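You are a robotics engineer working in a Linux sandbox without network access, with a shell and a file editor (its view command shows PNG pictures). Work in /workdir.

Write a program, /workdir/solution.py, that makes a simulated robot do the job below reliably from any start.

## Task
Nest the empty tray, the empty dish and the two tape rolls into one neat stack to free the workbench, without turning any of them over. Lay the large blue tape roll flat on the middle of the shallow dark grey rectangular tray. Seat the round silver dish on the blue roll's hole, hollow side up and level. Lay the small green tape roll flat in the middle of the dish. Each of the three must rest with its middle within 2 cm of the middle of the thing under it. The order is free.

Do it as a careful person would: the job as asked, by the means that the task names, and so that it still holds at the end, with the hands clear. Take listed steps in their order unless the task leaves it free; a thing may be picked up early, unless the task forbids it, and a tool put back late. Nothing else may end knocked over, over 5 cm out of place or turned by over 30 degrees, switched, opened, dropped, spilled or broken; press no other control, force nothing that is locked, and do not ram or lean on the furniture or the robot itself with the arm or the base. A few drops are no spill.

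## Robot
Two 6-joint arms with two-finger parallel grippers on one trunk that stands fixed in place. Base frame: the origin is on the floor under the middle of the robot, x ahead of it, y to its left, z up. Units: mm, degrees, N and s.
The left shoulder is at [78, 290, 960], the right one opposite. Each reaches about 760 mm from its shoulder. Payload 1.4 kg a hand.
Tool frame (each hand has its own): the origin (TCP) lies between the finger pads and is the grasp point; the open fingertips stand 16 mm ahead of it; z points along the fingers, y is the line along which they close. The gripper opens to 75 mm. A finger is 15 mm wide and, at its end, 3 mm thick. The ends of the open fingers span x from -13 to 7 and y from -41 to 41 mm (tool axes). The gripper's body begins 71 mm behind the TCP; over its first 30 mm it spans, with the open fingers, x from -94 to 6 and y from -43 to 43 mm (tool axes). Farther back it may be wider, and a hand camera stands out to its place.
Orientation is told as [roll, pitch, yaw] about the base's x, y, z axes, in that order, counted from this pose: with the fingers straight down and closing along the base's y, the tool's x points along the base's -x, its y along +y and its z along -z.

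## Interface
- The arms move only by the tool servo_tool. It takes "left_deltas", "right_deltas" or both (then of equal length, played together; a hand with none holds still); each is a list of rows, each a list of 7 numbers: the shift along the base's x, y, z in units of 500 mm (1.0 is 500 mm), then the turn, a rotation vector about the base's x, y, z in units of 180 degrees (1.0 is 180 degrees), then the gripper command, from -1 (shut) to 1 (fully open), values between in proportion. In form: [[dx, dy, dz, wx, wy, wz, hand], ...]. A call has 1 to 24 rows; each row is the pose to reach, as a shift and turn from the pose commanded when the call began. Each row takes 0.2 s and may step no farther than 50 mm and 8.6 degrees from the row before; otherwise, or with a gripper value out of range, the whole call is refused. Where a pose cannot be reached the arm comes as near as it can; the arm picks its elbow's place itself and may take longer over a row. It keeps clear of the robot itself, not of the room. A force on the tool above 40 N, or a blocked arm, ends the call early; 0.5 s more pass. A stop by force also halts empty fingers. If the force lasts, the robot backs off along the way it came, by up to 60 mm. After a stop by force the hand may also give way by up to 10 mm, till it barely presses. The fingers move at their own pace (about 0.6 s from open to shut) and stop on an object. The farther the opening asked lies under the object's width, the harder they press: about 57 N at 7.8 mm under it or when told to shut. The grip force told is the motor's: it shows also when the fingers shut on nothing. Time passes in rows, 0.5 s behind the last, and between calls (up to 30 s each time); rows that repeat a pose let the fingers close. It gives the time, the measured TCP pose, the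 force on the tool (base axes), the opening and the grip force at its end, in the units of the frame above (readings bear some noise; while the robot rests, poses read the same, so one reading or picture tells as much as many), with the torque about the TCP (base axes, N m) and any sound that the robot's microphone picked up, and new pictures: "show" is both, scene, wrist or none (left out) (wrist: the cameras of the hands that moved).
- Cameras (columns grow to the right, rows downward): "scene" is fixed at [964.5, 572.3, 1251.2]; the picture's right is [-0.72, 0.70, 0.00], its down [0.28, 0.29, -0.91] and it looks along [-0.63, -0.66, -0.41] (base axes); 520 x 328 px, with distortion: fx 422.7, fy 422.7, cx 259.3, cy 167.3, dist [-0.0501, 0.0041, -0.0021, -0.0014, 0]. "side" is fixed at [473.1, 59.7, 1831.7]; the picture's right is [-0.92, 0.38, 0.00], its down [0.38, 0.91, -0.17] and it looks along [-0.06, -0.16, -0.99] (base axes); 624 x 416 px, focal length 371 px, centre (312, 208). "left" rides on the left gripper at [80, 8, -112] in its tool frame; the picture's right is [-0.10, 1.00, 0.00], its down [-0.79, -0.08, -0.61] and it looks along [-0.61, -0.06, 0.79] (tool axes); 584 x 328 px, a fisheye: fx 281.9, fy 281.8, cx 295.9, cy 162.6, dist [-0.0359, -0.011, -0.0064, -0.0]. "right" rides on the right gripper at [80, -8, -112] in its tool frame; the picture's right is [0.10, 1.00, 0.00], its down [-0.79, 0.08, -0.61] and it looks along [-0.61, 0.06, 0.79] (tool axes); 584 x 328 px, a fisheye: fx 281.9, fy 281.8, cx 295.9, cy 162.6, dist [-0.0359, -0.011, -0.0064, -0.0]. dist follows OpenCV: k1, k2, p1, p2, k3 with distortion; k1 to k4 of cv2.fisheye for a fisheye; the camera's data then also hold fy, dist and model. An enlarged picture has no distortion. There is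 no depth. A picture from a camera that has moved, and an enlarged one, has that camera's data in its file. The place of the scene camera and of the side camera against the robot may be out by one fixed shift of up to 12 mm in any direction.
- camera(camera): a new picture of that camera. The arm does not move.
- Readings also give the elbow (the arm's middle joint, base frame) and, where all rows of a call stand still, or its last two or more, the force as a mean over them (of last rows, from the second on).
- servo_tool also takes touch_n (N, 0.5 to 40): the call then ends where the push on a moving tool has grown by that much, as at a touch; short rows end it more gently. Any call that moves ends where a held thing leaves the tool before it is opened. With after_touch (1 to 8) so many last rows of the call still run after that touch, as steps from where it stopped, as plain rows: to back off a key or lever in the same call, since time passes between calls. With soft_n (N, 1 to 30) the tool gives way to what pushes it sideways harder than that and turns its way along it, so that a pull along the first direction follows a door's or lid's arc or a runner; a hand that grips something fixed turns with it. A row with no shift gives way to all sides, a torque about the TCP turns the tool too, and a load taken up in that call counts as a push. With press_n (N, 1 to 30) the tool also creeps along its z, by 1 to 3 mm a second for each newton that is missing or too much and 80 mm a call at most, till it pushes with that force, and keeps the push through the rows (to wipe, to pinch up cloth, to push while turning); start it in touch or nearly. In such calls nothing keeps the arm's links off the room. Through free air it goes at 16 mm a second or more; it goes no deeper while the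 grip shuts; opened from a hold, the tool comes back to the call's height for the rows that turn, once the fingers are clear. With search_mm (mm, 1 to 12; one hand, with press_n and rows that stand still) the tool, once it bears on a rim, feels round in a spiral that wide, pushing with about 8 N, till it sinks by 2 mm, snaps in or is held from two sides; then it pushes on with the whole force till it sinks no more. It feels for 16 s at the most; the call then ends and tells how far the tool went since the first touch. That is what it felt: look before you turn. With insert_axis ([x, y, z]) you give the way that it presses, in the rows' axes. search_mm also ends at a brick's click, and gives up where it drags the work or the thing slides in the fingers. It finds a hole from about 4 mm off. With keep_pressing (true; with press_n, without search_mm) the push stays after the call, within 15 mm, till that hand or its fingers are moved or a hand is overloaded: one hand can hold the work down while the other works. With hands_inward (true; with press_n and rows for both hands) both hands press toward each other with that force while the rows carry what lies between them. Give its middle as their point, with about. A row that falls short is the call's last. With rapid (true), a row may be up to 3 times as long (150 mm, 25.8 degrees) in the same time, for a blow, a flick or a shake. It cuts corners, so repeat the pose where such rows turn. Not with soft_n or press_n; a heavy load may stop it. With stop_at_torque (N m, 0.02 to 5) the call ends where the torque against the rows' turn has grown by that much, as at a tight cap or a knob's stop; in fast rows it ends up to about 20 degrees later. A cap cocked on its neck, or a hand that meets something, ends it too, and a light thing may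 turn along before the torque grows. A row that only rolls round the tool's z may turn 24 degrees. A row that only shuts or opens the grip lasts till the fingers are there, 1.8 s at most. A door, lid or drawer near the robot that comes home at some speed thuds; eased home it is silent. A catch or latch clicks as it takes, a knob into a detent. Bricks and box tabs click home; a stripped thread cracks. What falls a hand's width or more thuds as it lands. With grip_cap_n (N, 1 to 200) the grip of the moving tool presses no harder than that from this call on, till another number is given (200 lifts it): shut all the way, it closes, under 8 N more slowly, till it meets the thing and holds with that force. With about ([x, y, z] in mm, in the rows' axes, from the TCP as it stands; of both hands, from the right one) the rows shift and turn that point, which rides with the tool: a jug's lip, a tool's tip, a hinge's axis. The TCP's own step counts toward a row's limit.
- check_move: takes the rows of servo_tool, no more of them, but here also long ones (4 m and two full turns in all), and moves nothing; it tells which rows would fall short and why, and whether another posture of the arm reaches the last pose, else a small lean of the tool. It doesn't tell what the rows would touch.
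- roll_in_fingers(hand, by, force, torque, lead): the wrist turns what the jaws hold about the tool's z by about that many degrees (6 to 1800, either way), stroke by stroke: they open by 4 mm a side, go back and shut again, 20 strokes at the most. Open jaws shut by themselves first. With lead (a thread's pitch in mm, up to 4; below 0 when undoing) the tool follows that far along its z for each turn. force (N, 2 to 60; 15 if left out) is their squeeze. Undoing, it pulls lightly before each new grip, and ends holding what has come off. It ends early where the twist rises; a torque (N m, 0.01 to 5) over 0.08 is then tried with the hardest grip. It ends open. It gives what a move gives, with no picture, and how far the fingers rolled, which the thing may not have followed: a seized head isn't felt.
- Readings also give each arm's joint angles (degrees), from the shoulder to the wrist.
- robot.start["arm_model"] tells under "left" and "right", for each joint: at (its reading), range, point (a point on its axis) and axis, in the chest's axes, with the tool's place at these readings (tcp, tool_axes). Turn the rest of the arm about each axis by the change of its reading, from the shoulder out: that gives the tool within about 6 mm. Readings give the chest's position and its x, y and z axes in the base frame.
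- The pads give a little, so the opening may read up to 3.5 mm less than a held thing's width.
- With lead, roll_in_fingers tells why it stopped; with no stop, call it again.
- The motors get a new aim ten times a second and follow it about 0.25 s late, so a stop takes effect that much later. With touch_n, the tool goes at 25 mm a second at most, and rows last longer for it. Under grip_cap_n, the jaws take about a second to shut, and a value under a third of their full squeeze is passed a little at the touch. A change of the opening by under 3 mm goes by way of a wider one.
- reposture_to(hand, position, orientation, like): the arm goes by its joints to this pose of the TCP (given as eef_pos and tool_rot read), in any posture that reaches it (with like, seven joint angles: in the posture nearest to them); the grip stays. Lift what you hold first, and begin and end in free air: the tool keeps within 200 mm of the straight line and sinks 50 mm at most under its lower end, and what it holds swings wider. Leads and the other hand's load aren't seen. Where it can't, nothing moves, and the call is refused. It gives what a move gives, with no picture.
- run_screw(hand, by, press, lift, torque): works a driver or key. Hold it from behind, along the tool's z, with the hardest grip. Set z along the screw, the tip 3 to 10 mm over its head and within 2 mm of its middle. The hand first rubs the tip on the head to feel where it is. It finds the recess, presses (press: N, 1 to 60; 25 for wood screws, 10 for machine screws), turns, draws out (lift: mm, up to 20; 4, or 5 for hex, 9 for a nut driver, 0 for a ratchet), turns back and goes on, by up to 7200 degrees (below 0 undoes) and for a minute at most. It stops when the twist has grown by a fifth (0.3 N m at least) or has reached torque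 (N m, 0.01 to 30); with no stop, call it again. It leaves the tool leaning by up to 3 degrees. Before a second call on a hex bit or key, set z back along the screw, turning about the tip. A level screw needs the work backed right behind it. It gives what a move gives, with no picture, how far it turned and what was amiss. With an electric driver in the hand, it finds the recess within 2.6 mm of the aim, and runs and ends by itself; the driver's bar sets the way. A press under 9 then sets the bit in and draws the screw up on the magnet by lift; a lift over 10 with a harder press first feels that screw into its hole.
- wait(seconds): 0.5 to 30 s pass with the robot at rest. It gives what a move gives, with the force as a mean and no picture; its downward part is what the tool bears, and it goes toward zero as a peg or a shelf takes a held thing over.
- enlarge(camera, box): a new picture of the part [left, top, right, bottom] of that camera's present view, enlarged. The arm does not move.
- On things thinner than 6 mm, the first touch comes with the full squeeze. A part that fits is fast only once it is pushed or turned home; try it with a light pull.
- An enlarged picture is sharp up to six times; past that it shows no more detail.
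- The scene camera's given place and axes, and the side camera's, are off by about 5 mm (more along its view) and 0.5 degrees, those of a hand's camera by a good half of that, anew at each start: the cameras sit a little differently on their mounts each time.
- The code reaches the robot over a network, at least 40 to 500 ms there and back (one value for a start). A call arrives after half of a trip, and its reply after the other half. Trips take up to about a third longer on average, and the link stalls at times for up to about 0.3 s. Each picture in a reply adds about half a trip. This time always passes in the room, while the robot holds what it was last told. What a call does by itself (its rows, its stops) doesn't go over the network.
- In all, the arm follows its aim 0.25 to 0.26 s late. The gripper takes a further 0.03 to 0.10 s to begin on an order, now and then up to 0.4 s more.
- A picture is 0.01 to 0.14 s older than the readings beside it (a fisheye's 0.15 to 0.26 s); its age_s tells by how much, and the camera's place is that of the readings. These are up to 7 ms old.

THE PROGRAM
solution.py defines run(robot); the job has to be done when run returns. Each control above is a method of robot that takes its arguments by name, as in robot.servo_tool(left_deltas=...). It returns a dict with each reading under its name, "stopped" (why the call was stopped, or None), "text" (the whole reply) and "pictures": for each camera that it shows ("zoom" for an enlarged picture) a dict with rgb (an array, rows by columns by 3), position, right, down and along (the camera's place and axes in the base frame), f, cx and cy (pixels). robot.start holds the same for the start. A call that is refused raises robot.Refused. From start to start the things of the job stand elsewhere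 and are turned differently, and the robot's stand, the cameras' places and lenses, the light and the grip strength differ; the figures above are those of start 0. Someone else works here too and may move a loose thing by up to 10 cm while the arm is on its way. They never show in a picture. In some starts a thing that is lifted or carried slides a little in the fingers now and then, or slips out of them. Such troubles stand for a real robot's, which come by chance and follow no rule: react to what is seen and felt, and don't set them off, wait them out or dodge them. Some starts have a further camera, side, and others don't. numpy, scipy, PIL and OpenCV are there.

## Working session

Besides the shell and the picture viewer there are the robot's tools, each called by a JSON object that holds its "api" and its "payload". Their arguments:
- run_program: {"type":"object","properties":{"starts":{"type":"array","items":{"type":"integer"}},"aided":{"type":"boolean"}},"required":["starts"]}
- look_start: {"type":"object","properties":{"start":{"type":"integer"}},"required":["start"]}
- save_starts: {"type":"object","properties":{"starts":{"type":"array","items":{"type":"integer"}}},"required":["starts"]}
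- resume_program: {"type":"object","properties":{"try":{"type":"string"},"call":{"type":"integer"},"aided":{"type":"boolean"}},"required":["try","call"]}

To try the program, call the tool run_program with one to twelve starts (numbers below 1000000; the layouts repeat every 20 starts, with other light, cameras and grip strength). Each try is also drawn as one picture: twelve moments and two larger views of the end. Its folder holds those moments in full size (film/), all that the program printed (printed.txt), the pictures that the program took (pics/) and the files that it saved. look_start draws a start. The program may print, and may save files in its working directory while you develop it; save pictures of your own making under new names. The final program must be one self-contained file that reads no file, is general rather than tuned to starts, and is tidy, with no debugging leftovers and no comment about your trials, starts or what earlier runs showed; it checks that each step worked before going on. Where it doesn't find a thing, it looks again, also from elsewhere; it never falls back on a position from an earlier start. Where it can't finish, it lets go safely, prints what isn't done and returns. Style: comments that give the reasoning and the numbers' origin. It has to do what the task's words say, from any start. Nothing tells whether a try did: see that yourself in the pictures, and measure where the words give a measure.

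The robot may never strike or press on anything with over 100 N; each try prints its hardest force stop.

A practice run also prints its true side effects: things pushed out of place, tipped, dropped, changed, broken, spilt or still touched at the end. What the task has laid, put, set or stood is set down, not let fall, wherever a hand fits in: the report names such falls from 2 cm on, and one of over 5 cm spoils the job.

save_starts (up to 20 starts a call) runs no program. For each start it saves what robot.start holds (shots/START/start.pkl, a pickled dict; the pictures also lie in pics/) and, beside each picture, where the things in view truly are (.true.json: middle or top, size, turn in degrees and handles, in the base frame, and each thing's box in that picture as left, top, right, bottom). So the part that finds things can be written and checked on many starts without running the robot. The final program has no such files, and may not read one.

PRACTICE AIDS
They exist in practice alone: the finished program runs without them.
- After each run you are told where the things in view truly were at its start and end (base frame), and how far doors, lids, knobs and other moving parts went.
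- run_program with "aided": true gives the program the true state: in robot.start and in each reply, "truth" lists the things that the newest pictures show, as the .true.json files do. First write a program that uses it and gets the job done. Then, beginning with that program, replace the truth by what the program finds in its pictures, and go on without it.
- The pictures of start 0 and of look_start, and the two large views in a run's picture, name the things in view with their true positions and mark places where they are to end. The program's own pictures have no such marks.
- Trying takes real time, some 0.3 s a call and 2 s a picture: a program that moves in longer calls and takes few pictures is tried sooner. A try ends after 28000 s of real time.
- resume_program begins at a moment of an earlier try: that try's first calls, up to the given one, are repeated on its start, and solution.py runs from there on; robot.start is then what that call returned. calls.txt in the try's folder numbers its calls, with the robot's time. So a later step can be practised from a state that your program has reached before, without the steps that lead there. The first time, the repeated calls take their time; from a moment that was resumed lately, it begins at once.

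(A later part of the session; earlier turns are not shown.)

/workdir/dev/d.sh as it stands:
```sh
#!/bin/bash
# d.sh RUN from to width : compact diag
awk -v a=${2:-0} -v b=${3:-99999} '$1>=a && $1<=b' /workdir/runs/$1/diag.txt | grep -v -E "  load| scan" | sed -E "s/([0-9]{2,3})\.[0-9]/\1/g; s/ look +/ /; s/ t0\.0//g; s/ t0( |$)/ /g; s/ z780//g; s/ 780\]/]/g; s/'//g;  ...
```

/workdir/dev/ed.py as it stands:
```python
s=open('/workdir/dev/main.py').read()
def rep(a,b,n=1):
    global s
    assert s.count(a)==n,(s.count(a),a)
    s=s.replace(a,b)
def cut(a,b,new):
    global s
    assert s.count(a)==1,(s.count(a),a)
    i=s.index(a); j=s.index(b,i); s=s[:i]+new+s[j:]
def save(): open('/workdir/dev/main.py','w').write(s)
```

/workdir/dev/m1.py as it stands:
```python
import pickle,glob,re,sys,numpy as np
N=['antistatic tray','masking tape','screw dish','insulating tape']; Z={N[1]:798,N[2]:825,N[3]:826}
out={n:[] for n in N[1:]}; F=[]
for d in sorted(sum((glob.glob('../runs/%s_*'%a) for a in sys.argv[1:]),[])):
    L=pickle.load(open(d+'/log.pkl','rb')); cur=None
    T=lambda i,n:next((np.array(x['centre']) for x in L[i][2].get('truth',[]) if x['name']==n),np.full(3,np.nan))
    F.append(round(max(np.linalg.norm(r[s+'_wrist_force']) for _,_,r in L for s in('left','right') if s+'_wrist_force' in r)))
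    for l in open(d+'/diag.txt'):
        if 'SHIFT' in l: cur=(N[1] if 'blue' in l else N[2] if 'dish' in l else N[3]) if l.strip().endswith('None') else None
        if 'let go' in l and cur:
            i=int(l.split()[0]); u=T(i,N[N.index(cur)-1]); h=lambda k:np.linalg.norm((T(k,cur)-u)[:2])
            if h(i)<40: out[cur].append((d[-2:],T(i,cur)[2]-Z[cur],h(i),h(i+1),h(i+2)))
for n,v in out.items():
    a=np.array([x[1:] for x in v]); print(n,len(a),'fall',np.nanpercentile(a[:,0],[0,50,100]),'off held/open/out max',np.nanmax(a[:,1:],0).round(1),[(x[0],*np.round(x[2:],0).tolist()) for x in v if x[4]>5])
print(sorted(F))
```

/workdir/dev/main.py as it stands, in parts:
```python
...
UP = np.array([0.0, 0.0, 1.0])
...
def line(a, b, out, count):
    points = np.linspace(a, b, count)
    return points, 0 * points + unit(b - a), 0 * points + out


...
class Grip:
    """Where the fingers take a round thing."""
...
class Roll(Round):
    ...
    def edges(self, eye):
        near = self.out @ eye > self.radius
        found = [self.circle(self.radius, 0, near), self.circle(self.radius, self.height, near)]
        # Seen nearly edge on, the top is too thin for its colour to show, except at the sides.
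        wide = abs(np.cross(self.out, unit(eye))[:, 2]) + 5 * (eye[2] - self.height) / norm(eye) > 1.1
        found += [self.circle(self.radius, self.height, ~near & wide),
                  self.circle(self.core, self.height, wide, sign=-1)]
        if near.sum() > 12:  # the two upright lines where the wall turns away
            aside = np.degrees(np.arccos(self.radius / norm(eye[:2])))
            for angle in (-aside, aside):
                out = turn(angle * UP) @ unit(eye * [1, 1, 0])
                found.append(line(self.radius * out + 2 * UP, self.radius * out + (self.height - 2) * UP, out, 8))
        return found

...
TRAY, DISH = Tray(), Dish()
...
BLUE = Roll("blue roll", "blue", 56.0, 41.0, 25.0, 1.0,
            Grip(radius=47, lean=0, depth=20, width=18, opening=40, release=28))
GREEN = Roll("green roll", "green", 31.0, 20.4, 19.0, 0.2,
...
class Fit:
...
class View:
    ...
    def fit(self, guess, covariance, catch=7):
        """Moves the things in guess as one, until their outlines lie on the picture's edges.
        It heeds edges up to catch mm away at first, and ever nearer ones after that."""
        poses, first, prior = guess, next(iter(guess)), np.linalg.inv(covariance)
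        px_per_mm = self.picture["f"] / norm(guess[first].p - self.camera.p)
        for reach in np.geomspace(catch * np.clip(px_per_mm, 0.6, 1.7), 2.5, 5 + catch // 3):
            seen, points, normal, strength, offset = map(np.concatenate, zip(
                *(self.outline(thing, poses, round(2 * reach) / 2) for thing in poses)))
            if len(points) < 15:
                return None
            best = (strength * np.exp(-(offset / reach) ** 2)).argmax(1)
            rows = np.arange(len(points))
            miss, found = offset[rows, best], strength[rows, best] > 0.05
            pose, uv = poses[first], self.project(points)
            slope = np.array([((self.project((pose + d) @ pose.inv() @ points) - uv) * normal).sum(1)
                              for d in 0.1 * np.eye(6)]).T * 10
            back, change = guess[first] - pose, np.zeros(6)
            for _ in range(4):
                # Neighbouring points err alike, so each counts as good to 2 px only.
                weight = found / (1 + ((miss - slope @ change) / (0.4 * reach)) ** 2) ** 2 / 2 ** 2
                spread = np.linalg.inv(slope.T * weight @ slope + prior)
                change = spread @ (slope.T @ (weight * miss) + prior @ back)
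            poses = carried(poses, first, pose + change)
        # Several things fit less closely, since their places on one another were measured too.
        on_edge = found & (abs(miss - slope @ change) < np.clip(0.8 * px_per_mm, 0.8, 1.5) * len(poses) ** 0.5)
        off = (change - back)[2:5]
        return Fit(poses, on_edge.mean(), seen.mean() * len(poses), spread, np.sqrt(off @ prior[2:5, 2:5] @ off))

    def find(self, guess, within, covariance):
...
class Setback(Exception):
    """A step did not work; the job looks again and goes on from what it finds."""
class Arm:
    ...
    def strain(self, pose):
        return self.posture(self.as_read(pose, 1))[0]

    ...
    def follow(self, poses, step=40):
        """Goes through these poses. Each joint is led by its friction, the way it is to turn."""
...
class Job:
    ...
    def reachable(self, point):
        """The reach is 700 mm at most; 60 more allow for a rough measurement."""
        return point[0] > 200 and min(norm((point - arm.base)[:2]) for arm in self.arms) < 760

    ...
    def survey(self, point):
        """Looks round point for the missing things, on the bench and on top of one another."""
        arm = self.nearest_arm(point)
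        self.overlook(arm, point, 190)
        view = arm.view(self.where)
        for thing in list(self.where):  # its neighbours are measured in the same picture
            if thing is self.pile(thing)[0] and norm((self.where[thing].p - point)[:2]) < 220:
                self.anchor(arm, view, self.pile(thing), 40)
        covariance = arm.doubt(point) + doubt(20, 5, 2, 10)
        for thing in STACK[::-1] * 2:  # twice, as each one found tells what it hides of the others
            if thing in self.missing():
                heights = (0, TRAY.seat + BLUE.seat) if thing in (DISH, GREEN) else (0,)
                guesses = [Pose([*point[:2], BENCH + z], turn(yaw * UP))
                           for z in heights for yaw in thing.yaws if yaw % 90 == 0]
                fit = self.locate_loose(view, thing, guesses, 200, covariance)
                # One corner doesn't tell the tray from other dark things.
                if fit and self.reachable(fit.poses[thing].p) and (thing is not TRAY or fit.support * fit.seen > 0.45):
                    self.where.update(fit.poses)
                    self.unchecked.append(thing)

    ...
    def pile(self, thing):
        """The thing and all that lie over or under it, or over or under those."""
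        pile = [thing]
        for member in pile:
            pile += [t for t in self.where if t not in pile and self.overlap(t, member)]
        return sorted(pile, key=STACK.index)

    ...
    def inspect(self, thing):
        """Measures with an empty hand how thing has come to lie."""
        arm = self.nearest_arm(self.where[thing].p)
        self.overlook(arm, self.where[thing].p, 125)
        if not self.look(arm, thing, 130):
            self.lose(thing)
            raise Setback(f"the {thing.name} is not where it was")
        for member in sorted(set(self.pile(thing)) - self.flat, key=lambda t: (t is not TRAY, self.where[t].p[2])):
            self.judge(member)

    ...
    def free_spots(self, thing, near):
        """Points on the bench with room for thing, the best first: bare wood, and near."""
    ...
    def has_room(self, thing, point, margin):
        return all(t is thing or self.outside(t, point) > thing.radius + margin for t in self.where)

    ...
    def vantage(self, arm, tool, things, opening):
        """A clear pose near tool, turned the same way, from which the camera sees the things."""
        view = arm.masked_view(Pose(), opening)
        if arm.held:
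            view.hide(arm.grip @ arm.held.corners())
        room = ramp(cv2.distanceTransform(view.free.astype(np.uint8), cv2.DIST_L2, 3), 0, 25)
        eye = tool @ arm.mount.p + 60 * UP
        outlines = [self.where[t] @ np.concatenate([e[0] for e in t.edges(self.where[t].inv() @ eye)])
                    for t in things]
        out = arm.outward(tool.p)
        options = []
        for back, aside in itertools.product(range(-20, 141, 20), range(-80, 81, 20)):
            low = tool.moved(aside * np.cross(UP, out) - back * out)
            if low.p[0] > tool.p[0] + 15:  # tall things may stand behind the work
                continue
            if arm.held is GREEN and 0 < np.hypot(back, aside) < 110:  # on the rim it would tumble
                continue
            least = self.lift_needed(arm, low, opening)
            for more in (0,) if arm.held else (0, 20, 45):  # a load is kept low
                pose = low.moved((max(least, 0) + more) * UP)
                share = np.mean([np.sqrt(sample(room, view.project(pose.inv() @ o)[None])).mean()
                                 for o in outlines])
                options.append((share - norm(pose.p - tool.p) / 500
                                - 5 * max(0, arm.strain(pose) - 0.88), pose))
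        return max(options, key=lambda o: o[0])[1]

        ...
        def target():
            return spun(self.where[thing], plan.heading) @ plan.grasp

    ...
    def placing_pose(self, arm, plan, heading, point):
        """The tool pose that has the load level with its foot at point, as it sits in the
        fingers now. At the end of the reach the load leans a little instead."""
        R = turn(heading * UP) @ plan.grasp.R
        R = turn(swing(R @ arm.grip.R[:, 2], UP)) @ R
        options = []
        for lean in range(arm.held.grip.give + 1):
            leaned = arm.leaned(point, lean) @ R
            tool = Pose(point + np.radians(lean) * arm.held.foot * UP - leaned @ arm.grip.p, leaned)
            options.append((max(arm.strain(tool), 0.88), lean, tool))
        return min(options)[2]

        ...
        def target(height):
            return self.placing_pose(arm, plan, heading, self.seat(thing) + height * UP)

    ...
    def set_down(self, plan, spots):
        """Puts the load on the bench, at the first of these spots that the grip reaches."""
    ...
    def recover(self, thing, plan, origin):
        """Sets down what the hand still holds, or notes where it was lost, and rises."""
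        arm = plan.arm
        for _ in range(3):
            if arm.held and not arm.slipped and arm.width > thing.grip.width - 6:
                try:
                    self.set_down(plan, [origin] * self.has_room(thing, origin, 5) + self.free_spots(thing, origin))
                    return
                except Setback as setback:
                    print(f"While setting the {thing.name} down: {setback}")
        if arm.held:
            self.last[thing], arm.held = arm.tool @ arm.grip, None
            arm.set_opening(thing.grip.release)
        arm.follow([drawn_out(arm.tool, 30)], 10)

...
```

```bash
cd /workdir && awk '$1>=72 && $1<=103' runs/025_start212/moves.txt | cut -c1-150; awk '$1>=176 && $1<=186' runs/025_start212/moves.txt | cut -c1-150; grep -n "load" runs/025_start212/diag.txt | cut -c1-120 | head -24; ls runs | grep -E "start(12|32|52|72|212|232|252|272)$"
```

```text
73 l pick by [0.0 0.0 24.0] miss [0.7 -0.4 -3.8 -0.0 0.5 -0.4] st 0.00 [-0.1 -0.1 -0.0 -0.1 -0.0 -0.1] 
75 l fly by [177.8 216.8 29.6] miss [-0.3 0.0 -0.3 -0.3 0.3 0.5] st 0.53 [-0.1 -0.1 -0.1 -0.0 -0.0 0.1] 
77 l place by [-1.8 -82.6 -14.5] miss [-1.7 -1.0 -1.1 -0.2 0.2 -0.0] st 0.98 [-0.0 0.0 -0.2 0.0 0.0 0.1] 
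78 l ease by [1.7 1.0 -6.0] miss [0.5 -0.3 3.9 -0.3 -0.1 0.0] st 0.98 [-0.1 0.1 -0.2 0.0 0.0 0.1] 
79 l ease by [-0.5 0.3 -6.0] miss [-0.6 -0.2 -5.5 0.2 0.5 0.1] st 0.97 [-0.0 0.0 -0.2 0.0 0.0 0.1] 
81 l settle by [2.5 -2.0 3.0] miss [2.5 0.3 -0.9 0.0 -0.3 0.1] st 0.98 [-0.1 -0.0 -0.2 0.1 0.0 0.1] 
82 l settle by [-2.5 -0.3 0.9] miss [-2.2 0.7 -7.3 0.4 0.8 -0.0] st 0.97 [-0.1 -0.1 -0.2 0.0 0.0 0.1] 
83 l settle by [2.2 -0.7 7.3] miss [-1.6 1.0 -4.5 0.2 0.5 -0.1] st 0.96 [-0.1 -0.1 -0.2 0.0 0.0 0.1] 
84 l settle by [1.6 -1.0 4.5] miss [4.8 -1.6 17.8 -0.7 -1.7 -0.1] st 0.98 [-0.1 -0.1 -0.1 0.0 0.0 0.1] 
86 l settle by [-6.3 2.3 -20.4] miss [1.4 -1.2 0.6 -0.1 -0.3 -0.0] st 0.97 [-0.1 -0.2 0.0 0.0 0.0 0.1] 
87 l settle by [-1.4 1.2 -0.6] miss [-4.9 1.4 -13.5 0.7 1.4 -0.1] st 0.96 [-0.1 -0.2 -0.1 0.0 0.0 0.1] 
88 l settle by [4.9 -1.4 13.5] miss [5.2 -1.7 16.1 -0.8 -1.6 0.1] st 0.98 [-0.1 -0.1 0.0 0.0 0.0 0.1] 
89 l settle by [-5.2 1.7 -16.1] miss [-1.1 0.4 -3.2 -0.0 0.4 -0.1] st 0.96 [-0.1 -0.1 0.0 0.0 0.0 0.1] 
91 l settle by [2.7 -0.6 6.7] miss [2.3 -0.5 8.3 -0.3 -0.6 0.1] st 0.98 [-0.1 -0.1 0.1 0.0 0.0 0.1] 
92 l settle by [-2.3 0.5 -8.3] miss [-2.5 1.7 -7.4 0.4 0.8 -0.2] st 0.97 [-0.1 -0.2 0.1 -0.0 0.0 0.1] 
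93 l settle by [2.5 -1.7 7.4] miss [0.9 -1.7 4.8 -0.2 -0.4 -0.1] st 0.98 [-0.1 -0.1 0.1 -0.0 0.0 0.1] 
94 l settle by [-0.9 1.7 -4.8] miss [-1.2 0.7 -7.4 0.3 0.5 0.1] st 0.97 [-0.1 -0.2 0.1 -0.0 0.0 0.1] 
96 l settle by [2.0 -1.0 8.4] miss [0.2 0.2 -2.1 0.1 0.0 -0.0] st 0.99 [-0.1 -0.2 0.1 0.0 0.0 0.1] 
97 l settle by [-0.2 -0.2 2.1] miss [-0.8 -0.0 -1.4 0.2 0.2 -0.1] st 0.98 [-0.1 -0.2 0.1 0.0 0.0 0.1] 
98 l ease by [0.8 0.0 -4.0] miss [-1.1 0.8 -6.8 0.1 0.4 0.1] st 0.96 [-0.1 -0.2 0.0 0.1 0.0 0.1] 
99 l ease by [1.1 -0.8 -4.0] miss [0.9 -0.0 3.8 -0.1 -0.2 0.0] st 0.95 [-0.1 -0.2 0.0 0.0 0.0 0.1] 
100 l ease by [-0.9 0.0 -4.0] miss [2.3 -1.9 3.6 -0.4 -1.0 -0.2] st 0.94 [-0.1 -0.2 0.0 0.1 0.0 0.1] 
101 l ease by [-2.3 1.9 -4.0] miss [3.5 -0.8 3.8 -0.4 -1.1 0.1] st 0.95 [-0.1 -0.2 0.0 0.2 0.0 0.1] 
102 l place by [0.0 0.0 18.0] miss [-6.4 2.7 -6.2 0.6 1.5 0.0] st 0.99 [-0.1 -0.0 -0.1 0.0 0.0 0.1] 
103 l fly by [2.8 87.6 21.3] miss [-3.5 0.2 -5.1 0.2 1.2 -0.0] st 0.61 [-0.0 -0.1 -0.2 -0.1 0.0 0.2] 
176 l settle by [7.0 -2.6 -1.0] miss [-10.9 4.8 -5.5 0.4 0.8 0.1] st 1.01 [-0.0 -0.8 -0.1 -0.2 0.2 0.3] 
177 l settle by [10.9 -4.8 5.5] miss [-6.5 2.4 3.9 -0.2 -0.5 0.0] st 1.03 [-0.0 -0.7 -0.0 -0.2 0.2 0.3] 
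179 l settle by [7.9 -3.1 3.7] miss [-25.9 13.5 -14.7 0.0 1.0 0.2] st 1.02 [-0.1 -0.8 -0.1 -0.1 0.3 0.3] 
180 l settle by [25.9 -13.5 14.7] miss [-26.6 12.4 -6.6 0.1 0.7 0.0] st 1.02 [-0.1 -0.8 -0.1 -0.2 0.3 0.3] 
181 l settle by [26.6 -12.4 6.6] miss [-24.3 11.3 4.1 -0.3 -0.2 -0.0] st 1.03 [-0.1 -0.7 -0.1 -0.3 0.3 0.3] 
182 l settle by [24.3 -11.3 -4.1] miss [-25.7 12.2 -4.3 0.2 0.4 0.1] st 1.02 [-0.1 -0.8 -0.1 -0.3 0.3 0.4] 
183 l fly by [-151.0 -137.7 10.3] miss [3.7 -2.6 13.9 -1.3 -1.4 -0.5] st 0.45 [-0.1 -0.6 -0.2 -0.1 0.4 0.2] 
184 l settle by [-3.7 2.6 -13.9] miss [-0.2 -1.0 1.3 -0.1 -0.2 -0.1] st 0.47 [-0.1 -0.6 -0.2 -0.1 0.4 0.2] 
185 l ease by [0.0 0.0 -5.0] miss [1.4 -1.8 3.5 -0.5 -0.4 0.1] st 0.43 [-0.1 -0.6 -0.2 -0.0 0.4 0.2] 
186 l ease by [-1.4 1.8 -5.0] miss [-0.2 1.1 -2.1 -0.0 -0.1 0.1] st 0.41 [-0.1 -0.6 -0.3 -0.0 0.3 0.2] 
21:44   load [8.6 45.9 18.2] [-35.1 -0.2 -45.3] w 18.5 s0.94 v0.67
28:74   load [14.9 45.1 13.0] [-44.5 0.4 -36.1] w 19.1 s0.73 v0.79
29:76   load [14.0 45.0 13.2] [-42.5 0.4 -38.4] w 19.1 s0.80 v0.77
31:80   load [14.2 44.6 13.0] [-42.6 0.6 -38.4] w 19.1 s0.93 v0.78
33:85   load [13.8 44.9 13.5] [-42.5 0.6 -38.5] w 19.1 s0.92 v0.77
35:90   load [14.2 44.6 13.3] [-42.4 0.6 -38.5] w 19.1 s0.85 v0.79
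37:95   load [14.2 44.6 13.3] [-42.3 0.6 -38.6] w 19.1 s0.85 v0.79
39:105   load [12.0 45.4 17.4] [-37.1 0.7 -43.7] w 18.2 s0.92 v0.71
41:110   load [11.2 45.6 18.8] [-35.5 0.6 -45.0] w 17.8 s0.96 v0.70
43:112   load [10.8 45.7 19.1] [-35.4 0.6 -45.1] w 17.8 s0.95 v0.71
45:116   load [11.0 45.8 19.1] [-35.4 0.5 -45.0] w 17.8 s1.00 v0.70
47:118   load [10.7 45.8 19.2] [-35.3 0.6 -45.1] w 17.8 s0.97 v0.70
49:121   load [10.9 45.7 19.1] [-35.4 0.6 -45.1] w 17.8 s0.99 v0.70
59:157   load [14.8 45.3 14.2] [-44.3 -0.1 -36.4] w 18.2 s0.73 v0.80
60:159   load [14.3 45.0 15.9] [-41.3 0.3 -39.7] w 17.5 s0.95 v0.74
62:163   load [14.7 44.7 15.8] [-41.4 0.4 -39.6] w 17.5 s0.98 v0.74
64:168   load [14.3 44.9 16.0] [-40.8 0.3 -40.2] w 17.5 s0.97 v0.73
66:173   load [14.2 44.9 16.1] [-40.8 0.3 -40.2] w 17.5 s0.98 v0.73
68:178   load [13.2 45.1 19.2] [-36.8 0.6 -43.9] w 16.5 s0.94 v0.71
77:216   load [13.1 45.7 10.5] [-44.1 -0.8 -36.6] w 19.1 s0.69 v0.77
78:218   load [14.4 46.6 12.0] [-45.4 -1.2 -35.0] w 19.1 s0.77 v0.80
80:223   load [13.7 46.0 11.0] [-44.5 -1.0 -36.1] w 19.1 s0.93 v0.80
82:228   load [13.2 45.3 10.1] [-43.9 -0.9 -36.9] w 19.1 s0.72 v0.77
84:233   load [13.3 45.3 10.1] [-43.9 -0.8 -36.8] w 19.1 s0.69 v0.76
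009_start12
010_start12
011_start12
015_start32
016_start52
019_start72
025_start212
```

```bash
cd /workdir/dev && rm -f blind && python3 - <<'E'
from ed import *
rep("Grip(radius=47, lean=0, depth=20, width=18, opening=40, release=28))","Grip(radius=47, lean=0, depth=20, width=18, opening=40, release=28, give=3))")
rep("""        fingers now. At the end of the reach the load leans a little instead.\"\"\"""","""        fingers now. A nearly stretched arm holds its height badly, so there the load leans instead.\"\"\"""")
rep("options.append((max(arm.strain(tool), 0.88), lean, tool))","options.append((max(arm.strain(tool), 0.75), lean, tool))")
rep("""                # One corner doesn't tell the tray from other dark things.
                if fit and self.reachable(fit.poses[thing].p) and (thing is not TRAY or fit.support * fit.seen > 0.45):
""","""                least = 0.45 if thing is TRAY else 0  # one corner doesn't tell it from other dark things
                if fit and fit.support * fit.seen > least and self.reachable(fit.poses[thing].p):
""")
save()
E
awk 'length>112{print FILENAME": "FNR": "length}' main.py; python3 -c "import main"; cat ../solution.py; ls noside drop fool blind 2>&1
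```

```text
main.py: 143: 114
main.py: 448: 113
main.py: 995: 115
main.py: 1280: 116
import sys; sys.path.insert(0,'/workdir/dev')
from hook import run
ls: cannot access 'noside': No such file or directory
ls: cannot access 'drop': No such file or directory
ls: cannot access 'fool': No such file or directory
ls: cannot access 'blind': No such file or directory
```

{"api": "run_program", "payload": {"starts": [212,232,252,272,12,32,52,72], "aided": true}}

```text
start 212: the program ran to its end; ended at 203 s after 130 calls; force stops 0; side effects: none; picture: runs/026_start212/film.png
truly, at the start (base frame, mm): masking tape middle [654.0, -200.0, 792.0], turned 77.0 degrees; antistatic tray middle [694.0, 34.0, 788.0], turned -96.0 degrees; screw dish middle [555.0, 204.0, 794.0], turned -19.0 degrees; insulating tape middle [439.0, 44.0, 789.0], turned 105.0 degrees
truly, at the end (base frame, mm): masking tape middle [690.0, 37.0, 798.0], turned 43.0 degrees; antistatic tray middle [694.0, 34.0, 788.0], turned -96.0 degrees; screw dish middle [694.0, 36.0, 825.0], turned 30.0 degrees; insulating tape middle [695.0, 37.0, 826.0], turned 82.0 degrees
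truly, parts that move: power supply switch turns from -12 (shut) to 12 (open) degrees: -12 at the start, -12 to -12 on the way, -12 at the end; bench socket switch turns from -12 (shut) to 12 (open) degrees: -12 at the start, -12 to -12 on the way, -12 at the end; spare plug latch turns from 0 (shut) to 14 (open) degrees: -0 at the start, -0 to -0 on the way, -0 at the end; six-pin plug latch turns from 0 (shut) to 14 (open) degrees: -0 at the start, -0 to -0 on the way, -0 at the end
The stack is complete.

start 232: the program ran to its end; ended at 220 s after 125 calls; force stops 0; side effects: none; picture: runs/026_start232/film.png
truly, at the start (base frame, mm): masking tape middle [654.0, -200.0, 792.0], turned 77.0 degrees; antistatic tray middle [694.0, 34.0, 788.0], turned -96.0 degrees; screw dish middle [555.0, 204.0, 794.0], turned -19.0 degrees; insulating tape middle [439.0, 44.0, 789.0], turned 105.0 degrees
truly, at the end (base frame, mm): masking tape middle [695.0, 34.0, 798.0], turned 58.0 degrees; antistatic tray middle [694.0, 34.0, 788.0], turned -96.0 degrees; screw dish middle [694.0, 32.0, 825.0], turned 30.0 degrees; insulating tape middle [690.0, 36.0, 826.0], turned 81.0 degrees
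truly, parts that move: bench socket switch turns from -12 (shut) to 12 (open) degrees: -12 at the start, -12 to -12 on the way, -12 at the end; spare plug latch turns from 0 (shut) to 14 (open) degrees: -0 at the start, -0 to -0 on the way, -0 at the end; six-pin plug latch turns from 0 (shut) to 14 (open) degrees: -0 at the start, -0 to -0 on the way, -0 at the end; power supply switch turns from -12 (shut) to 12 (open) degrees: -12 at the start, -12 to -12 on the way, -12 at the end
The stack is complete.

start 252: the program ran to its end; ended at 230 s after 126 calls; force stops 0; side effects: none; picture: runs/026_start252/film.png
truly, at the start (base frame, mm): masking tape middle [654.0, -200.0, 792.0], turned 77.0 degrees; antistatic tray middle [694.0, 34.0, 788.0], turned -96.0 degrees; screw dish middle [555.0, 204.0, 794.0], turned -19.0 degrees; insulating tape middle [439.0, 44.0, 789.0], turned 105.0 degrees
truly, at the end (base frame, mm): masking tape middle [694.0, 34.0, 798.0], turned 62.0 degrees; antistatic tray middle [694.0, 34.0, 788.0], turned -96.0 degrees; screw dish middle [696.0, 32.0, 825.0], turned 29.0 degrees; insulating tape middle [695.0, 36.0, 826.0], turned 81.0 degrees
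truly, parts that move: bench socket switch turns from -12 (shut) to 12 (open) degrees: -12 at the start, -12 to -12 on the way, -12 at the end; power supply switch turns from -12 (shut) to 12 (open) degrees: -12 at the start, -12 to -12 on the way, -12 at the end; spare plug latch turns from 0 (shut) to 14 (open) degrees: -0 at the start, -0 to -0 on the way, -0 at the end; six-pin plug latch turns from 0 (shut) to 14 (open) degrees: -0 at the start, -0 to -0 on the way, -0 at the end
The stack is complete.

start 272: the program ran to its end; ended at 229 s after 144 calls; force stops 0; side effects: none; picture: runs/026_start272/film.png
truly, at the start (base frame, mm): masking tape middle [654.0, -200.0, 792.0], turned 77.0 degrees; antistatic tray middle [694.0, 34.0, 788.0], turned -96.0 degrees; screw dish middle [555.0, 204.0, 794.0], turned -19.0 degrees; insulating tape middle [439.0, 44.0, 789.0], turned 105.0 degrees
truly, at the end (base frame, mm): masking tape middle [696.0, 35.0, 798.0], turned 57.0 degrees; antistatic tray middle [694.0, 34.0, 788.0], turned -96.0 degrees; screw dish middle [701.0, 33.0, 825.0], turned 30.0 degrees; insulating tape middle [702.0, 35.0, 826.0], turned 81.0 degrees
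truly, parts that move: power supply switch turns from -12 (shut) to 12 (open) degrees: -12 at the start, -12 to -12 on the way, -12 at the end; bench socket switch turns from -12 (shut) to 12 (open) degrees: -12 at the start, -12 to -12 on the way, -12 at the end; spare plug latch turns from 0 (shut) to 14 (open) degrees: -0 at the start, -0 to -0 on the way, -0 at the end; six-pin plug latch turns from 0 (shut) to 14 (open) degrees: -0 at the start, -0 to -0 on the way, -0 at the end
Looking again: the green roll is not where it was
The stack is complete.

start 12: the program ran to its end; ended at 203 s after 136 calls; force stops 0; side effects: none; picture: runs/026_start12/film.png
truly, at the start (base frame, mm): masking tape middle [654.0, -200.0, 792.0], turned 77.0 degrees; antistatic tray middle [694.0, 34.0, 788.0], turned -96.0 degrees; screw dish middle [555.0, 204.0, 794.0], turned -19.0 degrees; insulating tape middle [439.0, 44.0, 789.0], turned 105.0 degrees; six-pin plug middle [660.0, -490.0, 785.0], turned -90.0 degrees
truly, at the end (base frame, mm): masking tape middle [694.0, 35.0, 798.0], turned 61.0 degrees; antistatic tray middle [694.0, 34.0, 788.0], turned -96.0 degrees; screw dish middle [695.0, 36.0, 825.0], turned 30.0 degrees; insulating tape middle [695.0, 38.0, 826.0], turned 81.0 degrees
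truly, parts that move: power supply switch turns from -12 (shut) to 12 (open) degrees: -12 at the start, -12 to -12 on the way, -12 at the end; bench socket switch turns from -12 (shut) to 12 (open) degrees: -12 at the start, -12 to -12 on the way, -12 at the end; spare plug latch turns from 0 (shut) to 14 (open) degrees: -0 at the start, -0 to -0 on the way, -0 at the end; six-pin plug latch turns from 0 (shut) to 14 (open) degrees: -0 at the start, -0 to -0 on the way, -0 at the end
The stack is complete.

start 32: the program ran to its end; ended at 291 s after 199 calls; force stops 0; side effects: none; picture: runs/026_start32/film.png
truly, at the start (base frame, mm): masking tape middle [654.0, -200.0, 792.0], turned 77.0 degrees; antistatic tray middle [694.0, 34.0, 788.0], turned -96.0 degrees; screw dish middle [555.0, 204.0, 794.0], turned -19.0 degrees; insulating tape middle [439.0, 44.0, 789.0], turned 105.0 degrees
truly, at the end (base frame, mm): masking tape middle [696.0, 36.0, 798.0], turned 62.0 degrees; antistatic tray middle [694.0, 34.0, 788.0], turned -96.0 degrees; screw dish middle [693.0, 36.0, 825.0], turned 30.0 degrees; insulating tape middle [694.0, 38.0, 826.0], turned 82.0 degrees
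truly, parts that move: bench socket switch turns from -12 (shut) to 12 (open) degrees: -12 at the start, -12 to -12 on the way, -12 at the end; spare plug latch turns from 0 (shut) to 14 (open) degrees: -0 at the start, -0 to -0 on the way, -0 at the end; six-pin plug latch turns from 0 (shut) to 14 (open) degrees: -0 at the start, -0 to -0 on the way, -0 at the end; power supply switch turns from -12 (shut) to 12 (open) degrees: -12 at the start, -12 to -12 on the way, -12 at the end
Looking again: the blue roll would not go down on the tray
The stack is complete.

start 52: the program ran to its end; ended at 228 s after 136 calls; force stops 0; side effects: none; picture: runs/026_start52/film.png
truly, at the start (base frame, mm): masking tape middle [654.0, -200.0, 792.0], turned 77.0 degrees; antistatic tray middle [694.0, 34.0, 788.0], turned -96.0 degrees; screw dish middle [555.0, 204.0, 794.0], turned -19.0 degrees; insulating tape middle [439.0, 44.0, 789.0], turned 105.0 degrees; spare plug latch middle [660.0, -396.0, 792.0], turned to -0.0 degrees (shut 0.0, open 14.0); six-pin plug middle [660.0, -490.0, 785.0], turned -90.0 degrees
truly, at the end (base frame, mm): masking tape middle [697.0, 33.0, 798.0], turned 61.0 degrees; antistatic tray middle [694.0, 34.0, 788.0], turned -96.0 degrees; screw dish middle [698.0, 31.0, 825.0], turned 30.0 degrees; insulating tape middle [694.0, 35.0, 826.0], turned 81.0 degrees
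truly, parts that move: spare plug latch turns from 0 (shut) to 14 (open) degrees: -0 at the start, -0 to -0 on the way, -0 at the end; bench socket switch turns from -12 (shut) to 12 (open) degrees: -12 at the start, -12 to -12 on the way, -12 at the end; six-pin plug latch turns from 0 (shut) to 14 (open) degrees: -0 at the start, -0 to -0 on the way, -0 at the end; power supply switch turns from -12 (shut) to 12 (open) degrees: -12 at the start, -12 to -12 on the way, -12 at the end
Looking again: the blue roll is not where it was
The stack is complete.

start 72: the program ran to its end; ended at 200 s after 135 calls; force stops 0; side effects: none; picture: runs/026_start72/film.png
truly, at the start (base frame, mm): masking tape middle [654.0, -200.0, 792.0], turned 77.0 degrees; antistatic tray middle [694.0, 34.0, 788.0], turned -96.0 degrees; screw dish middle [555.0, 204.0, 794.0], turned -19.0 degrees; insulating tape middle [439.0, 44.0, 789.0], turned 105.0 degrees
truly, at the end (base frame, mm): masking tape middle [694.0, 33.0, 798.0], turned 59.0 degrees; antistatic tray middle [694.0, 34.0, 788.0], turned -96.0 degrees; screw dish middle [695.0, 32.0, 825.0], turned 30.0 degrees; insulating tape middle [694.0, 36.0, 826.0], turned 81.0 degrees
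truly, parts that move: bench socket switch turns from -12 (shut) to 12 (open) degrees: -12 at the start, -12 to -12 on the way, -12 at the end; spare plug latch turns from 0 (shut) to 14 (open) degrees: -0 at the start, -0 to -0 on the way, -0 at the end; six-pin plug latch turns from 0 (shut) to 14 (open) degrees: -0 at the start, -0 to -0 on the way, -0 at the end; power supply switch turns from -12 (shut) to 12 (open) degrees: -12 at the start, -12 to -12 on the way, -12 at the end
The stack is complete.
```

```bash
cd /workdir/dev && ./d.sh 026_start32 | sed -n 8,40p; awk '$1>=40 && $1<=112' ../runs/026_start32/moves.txt | cut -c1-100; python3 m1.py 026 | tail -12
```

```text
38 r F de[-0.7 -0.0 -0.0 0.0] b:98/81/0.2 | bl [500 -98 779] t0.2 T[500 -102] 
38 SHIFT blue roll left cost 5.1 [0.0 -50 0.0] head -24 None
42 l F de[-4.2 1.0 0.0 -0.3] b:88/97/1.1 | bl [497 -109] T[500 -102] 
46 l C de[0.0 0.1 -0.0 -0.0] b:96/94/0.3 | bl [499 -107] T[500 -102] 
49 l C de[-0.7 0.2 0.1 0.1] b:98/96/0.8 | bl [499 -106] T[500 -102] 
55 l C de[-0.5 0.1 0.1 -0.0] b:70/95/0.4 | bl [498 -107] T[500 -102] 
60 l F de[0.9 -0.0 0.2 0.7] t:100/49/0.7 | tr [693 34] T[694 34] | H bl [696 30 829] t12 T[696 33] z815 t12
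64 l C de[0.3 0.0 0.0 -0.1] t:100/53/0.2 | tr [695 30] T[694 34] | H bl [681 39 802] t2.1 T[681 44] z800 t2
67 l F de[-0.1 -0.0 0.1 -0.1] t:95/48/0.5 | tr [694 32] T[694 34] | H bl [649 29 821] t6.5 T[649 32] z814 t6
69 l C de[0.2 -0.0 -0.0 -0.1] t:100/36/0.2 | tr [696 33] T[694 34] | H bl [665 46 799] t1.3 T[664 48] z798 t1
71 l F de[-2.7 0.1 0.2 0.1] t:97/46/0.3 | tr [693 29] T[694 34] | H bl [650 32 826] t3.0 T[652 37] z823 t2
77 l C de[0.3 -0.0 -0.1 0.0] t:98/50/0.1 | tr [696 30] T[694 34] | H bl [670 40 807] t4.8 T[668 45] z802 t5
81 l F de[1.9 -0.2 -0.3 0.0] t:100/44/0.9 | tr [694 30] T[694 34] | H bl [668 111 825] t3.0 T[669 115] z822 t2
84 l C de[-1.6 0.1 0.3 -0.1] t:94/34/0.4 | tr [694 29] T[694 34] | H bl [661 46 798] t2.3 T[661 51] z795 t2
84 SETBACK the blue roll would not go down on the tray
95 let go [-1.3 -35 -24] strain 0.63 trim [-0.4 -1.2 -2.6] F [2.2, -2.5, 1.0]
100 l F de[-0.3 0.0 0.0 0.0] b:98/96/0.6 | bl [499 -101 778] t0.7 T[502 -96] 
100 SHIFT blue roll left cost 4.5 [0.0 -50 0.0] head -24 None
102 l F de[-1.0 0.1 -0.1 0.0] b:91/100/0.5 | bl [498 -102] T[502 -96] 
106 l C de[0.4 0.0 -0.1 0.1] b:93/94/0.3 | bl [500 -100] T[502 -96] 
108 l C de[-0.6 0.0 0.0 0.0] b:97/94/0.5 | bl [501 -100] T[502 -96] 
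113 l C de[0.0 0.0 -0.0 0.1] b:75/94/0.2 | bl [500 -100] T[502 -96] 
118 l F de[1.3 -0.1 0.1 0.2] t:97/48/0.7 | tr [693 33] T[694 34] | H bl [693 31 828] t1.6 T[694 33] z826 t2
121 l C de[-0.0 -0.0 0.0 -0.0] t:100/55/0.5 | tr [693 35] T[694 34] | H bl [691 34 805] t1.9 T[692 34] z803 t2
123 l C de[0.3 0.0 0.0 0.0] t:100/55/0.3 | tr [693 35] T[694 34] | H bl [693 35 804] t1.6 T[694 35] z802 t2
129 let go [0.8 -51 -48] strain 0.73 trim [0.8 -1.1 7.4] F [-6.9, 2.0, -0.2]
134 l F de[2.2 -0.3 -0.4 -0.0] t+b:95/167/1.1 t:91/48/1.0 b:96/98/0.1 | bl [696 34 787] t1.0 T[696 36] z786 
134 SHIFT dish left cost 1.3 [-31 -18 5.6] head 8 None
136 l F de[0.7 -0.1 0.2 -0.0] d:77/100/0.7 | di [554 205] T[555 204] 
140 l C de[-0.0 0.0 0.1 0.0] d:77/88/0.2 | di [555 203] T[555 204] 
144 l C de[0.4 0.1 0.1 0.0] d:79/90/0.4 | di [556 203] T[555 204] 
148 l C de[0.1 0.0 0.0 -0.1] d:74/78/0.1 | di [555 202] T[555 204] 
153 l F de[-2.9 0.3 0.4 -0.3] t+b:89/95/0.9 | bl [698 33 786] T[696 36] z786 | H di [686 13 840] t0.4 T[682 16] z840 t1
41 l fly by [183.9 -608.6 -154.1] miss [1.1 0.4 -0.4 -0.2 0.1 0.2] st 0.00 [0.1 -0.1 0.0 -0.0 -0.1 0
43 l pick by [39.7 29.3 27.6] miss [0.8 1.7 0.5 0.1 -0.1 0.3] st 0.00 [0.0 -0.1 0.0 -0.0 -0.1 0.1] 
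44 l ease by [-0.8 -1.7 -12.0] miss [-1.6 -2.0 5.1 -0.6 -0.2 -0.5] st 0.00 [0.1 0.0 -0.1 0.1 -0.1 0.
45 l ease by [1.6 2.0 -12.0] miss [-1.7 2.8 -7.3 1.0 0.7 -0.1] st 0.00 [0.1 -0.1 -0.1 -0.0 -0.1 0.1]
47 l settle by [3.3 -0.4 5.6] miss [0.6 -1.3 -1.6 0.0 0.2 -0.1] st 0.00 [0.1 -0.2 0.0 -0.0 -0.1 0.1]
48 l settle by [-0.6 1.3 1.6] miss [0.8 -0.4 0.0 0.0 -0.1 0.0] st 0.00 [0.1 -0.2 0.0 -0.0 -0.1 0.1] 
50 l ease by [0.3 1.0 -8.0] miss [0.5 -0.9 1.8 -0.6 -0.5 0.1] st 0.00 [0.1 -0.1 -0.1 0.1 -0.1 0.1] 
51 l ease by [-0.5 0.9 -8.0] miss [-1.0 1.5 -2.0 0.4 0.1 -0.2] st 0.00 [0.1 -0.1 -0.1 0.1 -0.1 0.1] 
52 l ease by [1.0 -1.5 -8.0] miss [-0.1 -0.4 0.9 0.1 -0.0 -0.0] st 0.00 [0.1 -0.1 -0.1 0.1 -0.1 0.1]
53 l ease by [0.1 0.4 -4.1] miss [1.7 -1.7 2.3 -0.6 -0.2 -0.2] st 0.00 [0.1 -0.1 -0.1 0.1 -0.1 0.1] 
54 l ease by [-1.7 1.7 -2.3] miss [0.3 -0.5 0.5 -0.0 -0.2 0.1] st 0.00 [0.1 -0.1 -0.1 0.1 -0.1 0.1] 
57 l pick by [0.0 0.0 24.0] miss [0.4 1.5 -3.4 0.4 0.5 0.1] st 0.00 [0.1 -0.2 -0.0 -0.0 -0.1 0.1] 
59 l fly by [185.1 147.2 26.3] miss [-0.8 2.4 1.8 -0.2 -0.2 0.3] st 0.79 [0.0 -0.1 -0.2 0.2 -0.1 0.1
61 l place by [-1.3 2.2 -10.3] miss [-13.2 5.9 -4.1 0.1 0.5 -0.2] st 1.02 [-0.0 -0.2 -0.1 -0.0 -0.1 
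62 l ease by [13.2 -5.9 -6.0] miss [-9.7 4.1 2.9 -0.2 0.0 -0.1] st 1.03 [-0.0 -0.1 0.0 -0.1 -0.0 0.1
63 l ease by [9.7 -4.1 -4.7] miss [-11.3 5.2 -4.8 0.1 0.7 -0.2] st 1.02 [-0.0 -0.3 0.0 -0.1 -0.0 0.1
65 l fly by [-31.4 -9.4 24.4] miss [1.9 -2.6 5.4 -0.3 -0.7 0.2] st 0.63 [0.0 -0.2 0.1 -0.1 -0.1 0.2]
66 l settle by [-1.9 2.6 -5.4] miss [-2.3 0.5 -4.6 -0.0 0.5 -0.1] st 0.61 [0.0 -0.2 0.0 -0.1 -0.0 0.
68 l place by [45.6 1.7 -2.4] miss [-28.8 14.2 -18.5 0.6 1.4 0.3] st 1.02 [0.0 -0.4 -0.1 -0.0 -0.1 0
70 l fly by [-14.5 -13.5 26.5] miss [0.4 -1.0 2.7 -0.2 0.1 -0.0] st 0.85 [0.0 -0.4 0.0 -0.1 -0.0 0.2
72 l place by [42.8 -2.8 -8.1] miss [-20.1 10.5 4.2 -0.7 -1.0 0.2] st 1.03 [0.0 -0.4 0.1 0.1 -0.0 0.
73 l ease by [20.1 -10.5 -6.0] miss [-25.5 13.3 -6.0 0.4 0.7 0.3] st 1.02 [0.0 -0.5 0.1 0.0 -0.1 0.3
74 l ease by [25.5 -13.3 -4.2] miss [-24.1 11.2 3.4 -0.0 0.2 0.0] st 1.03 [0.0 -0.4 0.2 -0.0 -0.1 0.
75 l ease by [24.1 -11.2 -3.4] miss [-24.2 11.5 1.8 0.0 0.4 0.1] st 1.03 [0.0 -0.3 0.2 -0.2 -0.1 0.3
76 l ease by [24.2 -11.5 -1.8] miss [-23.7 11.3 0.7 0.0 0.3 0.1] st 1.03 [0.0 -0.3 0.2 -0.2 -0.1 0.4
78 l fly by [-1.0 70.2 19.3] miss [2.7 1.5 6.5 -0.1 -0.9 -0.2] st 0.82 [-0.0 -0.1 0.1 -0.2 -0.0 0.2]
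79 l settle by [-2.7 -1.5 -6.5] miss [-3.9 1.3 -5.1 0.2 0.7 -0.1] st 0.82 [-0.0 -0.1 0.1 -0.2 -0.0 0
80 l settle by [3.9 -1.3 5.1] miss [-1.3 0.5 -3.1 0.1 0.4 -0.1] st 0.84 [-0.0 -0.1 0.1 -0.2 -0.0 0.2
82 l place by [25.8 -81.8 -6.5] miss [-33.2 15.6 -4.9 -0.2 0.4 -0.4] st 1.02 [-0.0 -0.2 0.1 -0.1 0.1
83 l ease by [33.2 -15.6 -6.0] miss [-31.8 16.7 -7.8 0.2 0.2 -0.0] st 1.02 [-0.0 -0.4 0.1 -0.0 0.1 0
85 l fly by [-145.5 -157.1 12.7] miss [-0.6 -2.6 2.6 -0.6 -0.1 -0.3] st 0.75 [-0.0 -0.3 0.1 0.1 0.2 
86 l ease by [0.0 0.0 -5.0] miss [-0.5 -0.4 -1.6 0.2 0.2 -0.1] st 0.72 [-0.0 -0.4 0.1 0.0 0.2 0.1] 
87 l ease by [0.5 0.4 -5.0] miss [0.4 1.1 -2.0 0.4 -0.1 0.2] st 0.68 [-0.0 -0.4 0.1 0.0 0.2 0.1] 
88 l ease by [-0.4 -1.1 -5.0] miss [0.7 -1.6 2.5 -0.3 -0.2 -0.1] st 0.67 [-0.0 -0.4 0.1 0.0 0.2 0.1]
89 l ease by [-0.7 1.6 -5.0] miss [-0.6 1.0 -3.1 0.0 0.1 0.0] st 0.65 [-0.0 -0.4 0.1 0.1 0.2 0.1] 
90 l ease by [0.6 -1.0 -5.0] miss [0.3 -2.2 2.9 -0.2 -0.1 0.1] st 0.66 [0.0 -0.4 0.1 0.0 0.2 0.1] 
91 l ease by [-0.3 2.2 -5.0] miss [2.0 -0.8 0.7 -0.3 -0.3 0.1] st 0.63 [-0.0 -0.4 0.1 0.1 0.2 0.1] 
92 l ease by [-2.0 0.8 -5.0] miss [1.7 -0.9 4.7 -0.3 -0.4 0.2] st 0.62 [-0.0 -0.4 0.1 0.1 0.2 0.1] 
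93 l ease by [-1.7 0.9 -5.0] miss [1.6 -0.9 5.2 -0.4 -0.6 -0.1] st 0.62 [-0.0 -0.3 0.1 0.1 0.2 0.1] 
94 l ease by [-1.6 0.9 -5.0] miss [0.8 -1.1 4.4 -0.3 -0.5 -0.2] st 0.63 [-0.0 -0.2 0.1 0.1 0.2 0.1] 
95 l set_down by [0.0 0.0 1.0] miss [-0.1 0.7 -0.3 -0.0 0.2 0.0] st 0.64 [-0.0 -0.2 0.1 0.1 0.2 0.1]
97 l let_go by [0.3 0.6 36.0] miss [-0.1 -0.0 -1.4 0.1 0.2 -0.0] st 0.74 [-0.0 -0.3 0.2 0.0 0.2 0.1]
98 l fly by [-49.6 104.3 66.9] miss [0.7 -0.6 8.1 -0.4 -1.0 -0.2] st 0.89 [0.0 -0.1 0.2 0.1 0.1 0.1]
99 l settle by [-0.7 0.6 -8.1] miss [-0.5 0.4 4.4 -0.1 -0.3 0.0] st 0.89 [0.0 -0.1 0.2 0.1 0.1 0.1] 
101 l fly by [2.0 -145.7 -85.0] miss [-0.2 0.5 -0.5 0.3 0.3 -0.2] st 0.00 [0.0 -0.1 0.3 -0.1 0.2 0.0
103 l pick by [43.1 39.1 24.5] miss [-1.1 -0.7 -3.9 0.4 0.1 0.2] st 0.00 [0.1 -0.2 0.3 -0.1 0.0 0.1]
104 l ease by [1.1 0.7 -12.0] miss [-0.2 -1.4 2.7 -0.4 -0.1 -0.3] st 0.00 [0.1 -0.2 0.3 -0.0 0.1 0.0
105 l ease by [0.2 1.4 -6.8] miss [-0.3 0.8 -2.6 0.3 0.4 -0.2] st 0.00 [0.1 -0.2 0.3 -0.1 0.1 0.0] 
107 l settle by [2.4 1.7 2.2] miss [1.2 0.4 -0.9 0.1 -0.0 0.1] st 0.00 [0.1 -0.2 0.3 -0.1 0.1 0.0] 
109 l ease by [-0.8 -0.5 -8.0] miss [0.0 0.2 1.2 -0.3 -0.4 0.2] st 0.00 [0.1 -0.2 0.2 0.1 0.1 0.0] 
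110 l ease by [-0.0 -0.2 -8.0] miss [-1.3 2.4 -2.8 0.5 0.3 0.2] st 0.00 [0.1 -0.2 0.2 0.0 0.1 0.0] 
111 l ease by [1.3 -2.4 -8.0] miss [0.6 -1.7 3.5 -0.3 -0.2 -0.2] st 0.00 [0.1 -0.1 0.2 0.0 0.1 0.0] 
112 l ease by [-0.6 1.7 -4.4] miss [0.3 0.3 -0.1 0.0 -0.1 -0.0] st 0.00 [0.1 -0.1 0.2 0.0 0.1 0.0] 
masking tape 8 fall [2. 3. 3.] off held/open/out max [3.6 5.  5. ] []
screw dish 8 fall [0. 0. 1.] off held/open/out max [5.4 5.4 5.4] [('72', 5.0, 5.0, 5.0)]
insulating tape 8 fall [1. 2. 3.] off held/open/out max [5.7 5.7 5.7] [('32', 6.0, 6.0, 6.0), ('52', 6.0, 6.0, 6.0)]
[14, 15, 15, 16, 16, 16, 17, 18]
```

```bash
cd /workdir/dev && python3 - <<'E'
from ed import *
rep("""                continue
            arm.follow([target(hover + 12)], 15)
""","""                continue
            if arm.strain(target(0)) > 1.1:  # a load that swings in the fingers shortens the reach
                raise Setback(f"the {thing.name} has to be gripped anew")
            arm.follow([target(hover + 12)], 15)
""")
rep("""                found.append(line(self.radius * out + 2 * UP, self.radius * out + (self.height - 2) * UP, out, 8))
""","""                foot = self.radius * out
                found.append(line(foot + 2 * UP, foot + (self.height - 2) * UP, out, 8))
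""")
rep("""        on_edge = found & (abs(miss - slope @ change) < np.clip(0.8 * px_per_mm, 0.8, 1.5) * len(poses) ** 0.5)
""","""        slack = np.clip(0.8 * px_per_mm, 0.8, 1.5) * len(poses) ** 0.5
        on_edge = found & (abs(miss - slope @ change) < slack)
""")
rep("""        return Fit(poses, on_edge.mean(), seen.mean() * len(poses), spread, np.sqrt(off @ prior[2:5, 2:5] @ off))
""","""        surprise = np.sqrt(off @ prior[2:5, 2:5] @ off)
        return Fit(poses, on_edge.mean(), seen.mean() * len(poses), spread, surprise)
""")
rep("""        for member in sorted(set(self.pile(thing)) - self.flat, key=lambda t: (t is not TRAY, self.where[t].p[2])):
""","""        unjudged = set(self.pile(thing)) - self.flat
        for member in sorted(unjudged, key=lambda t: (t is not TRAY, self.where[t].p[2])):
""")
rep("""                try:
                    self.set_down(plan, [origin] * self.has_room(thing, origin, 5) + self.free_spots(thing, origin))
""","""                back = [origin] if self.has_room(thing, origin, 5) else []
                try:
                    self.set_down(plan, back + self.free_spots(thing, origin))
""")
save()
E
awk 'length>112{print FILENAME": "FNR": "length}' main.py; python3 -c "import main"; python3 -m pyflakes main.py 2>&1 | head; cp main.py main_v9.py; diff main_v8.py main.py | grep -c '^[<>]'
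```

```text
python3.13: No module named pyflakes
27
```

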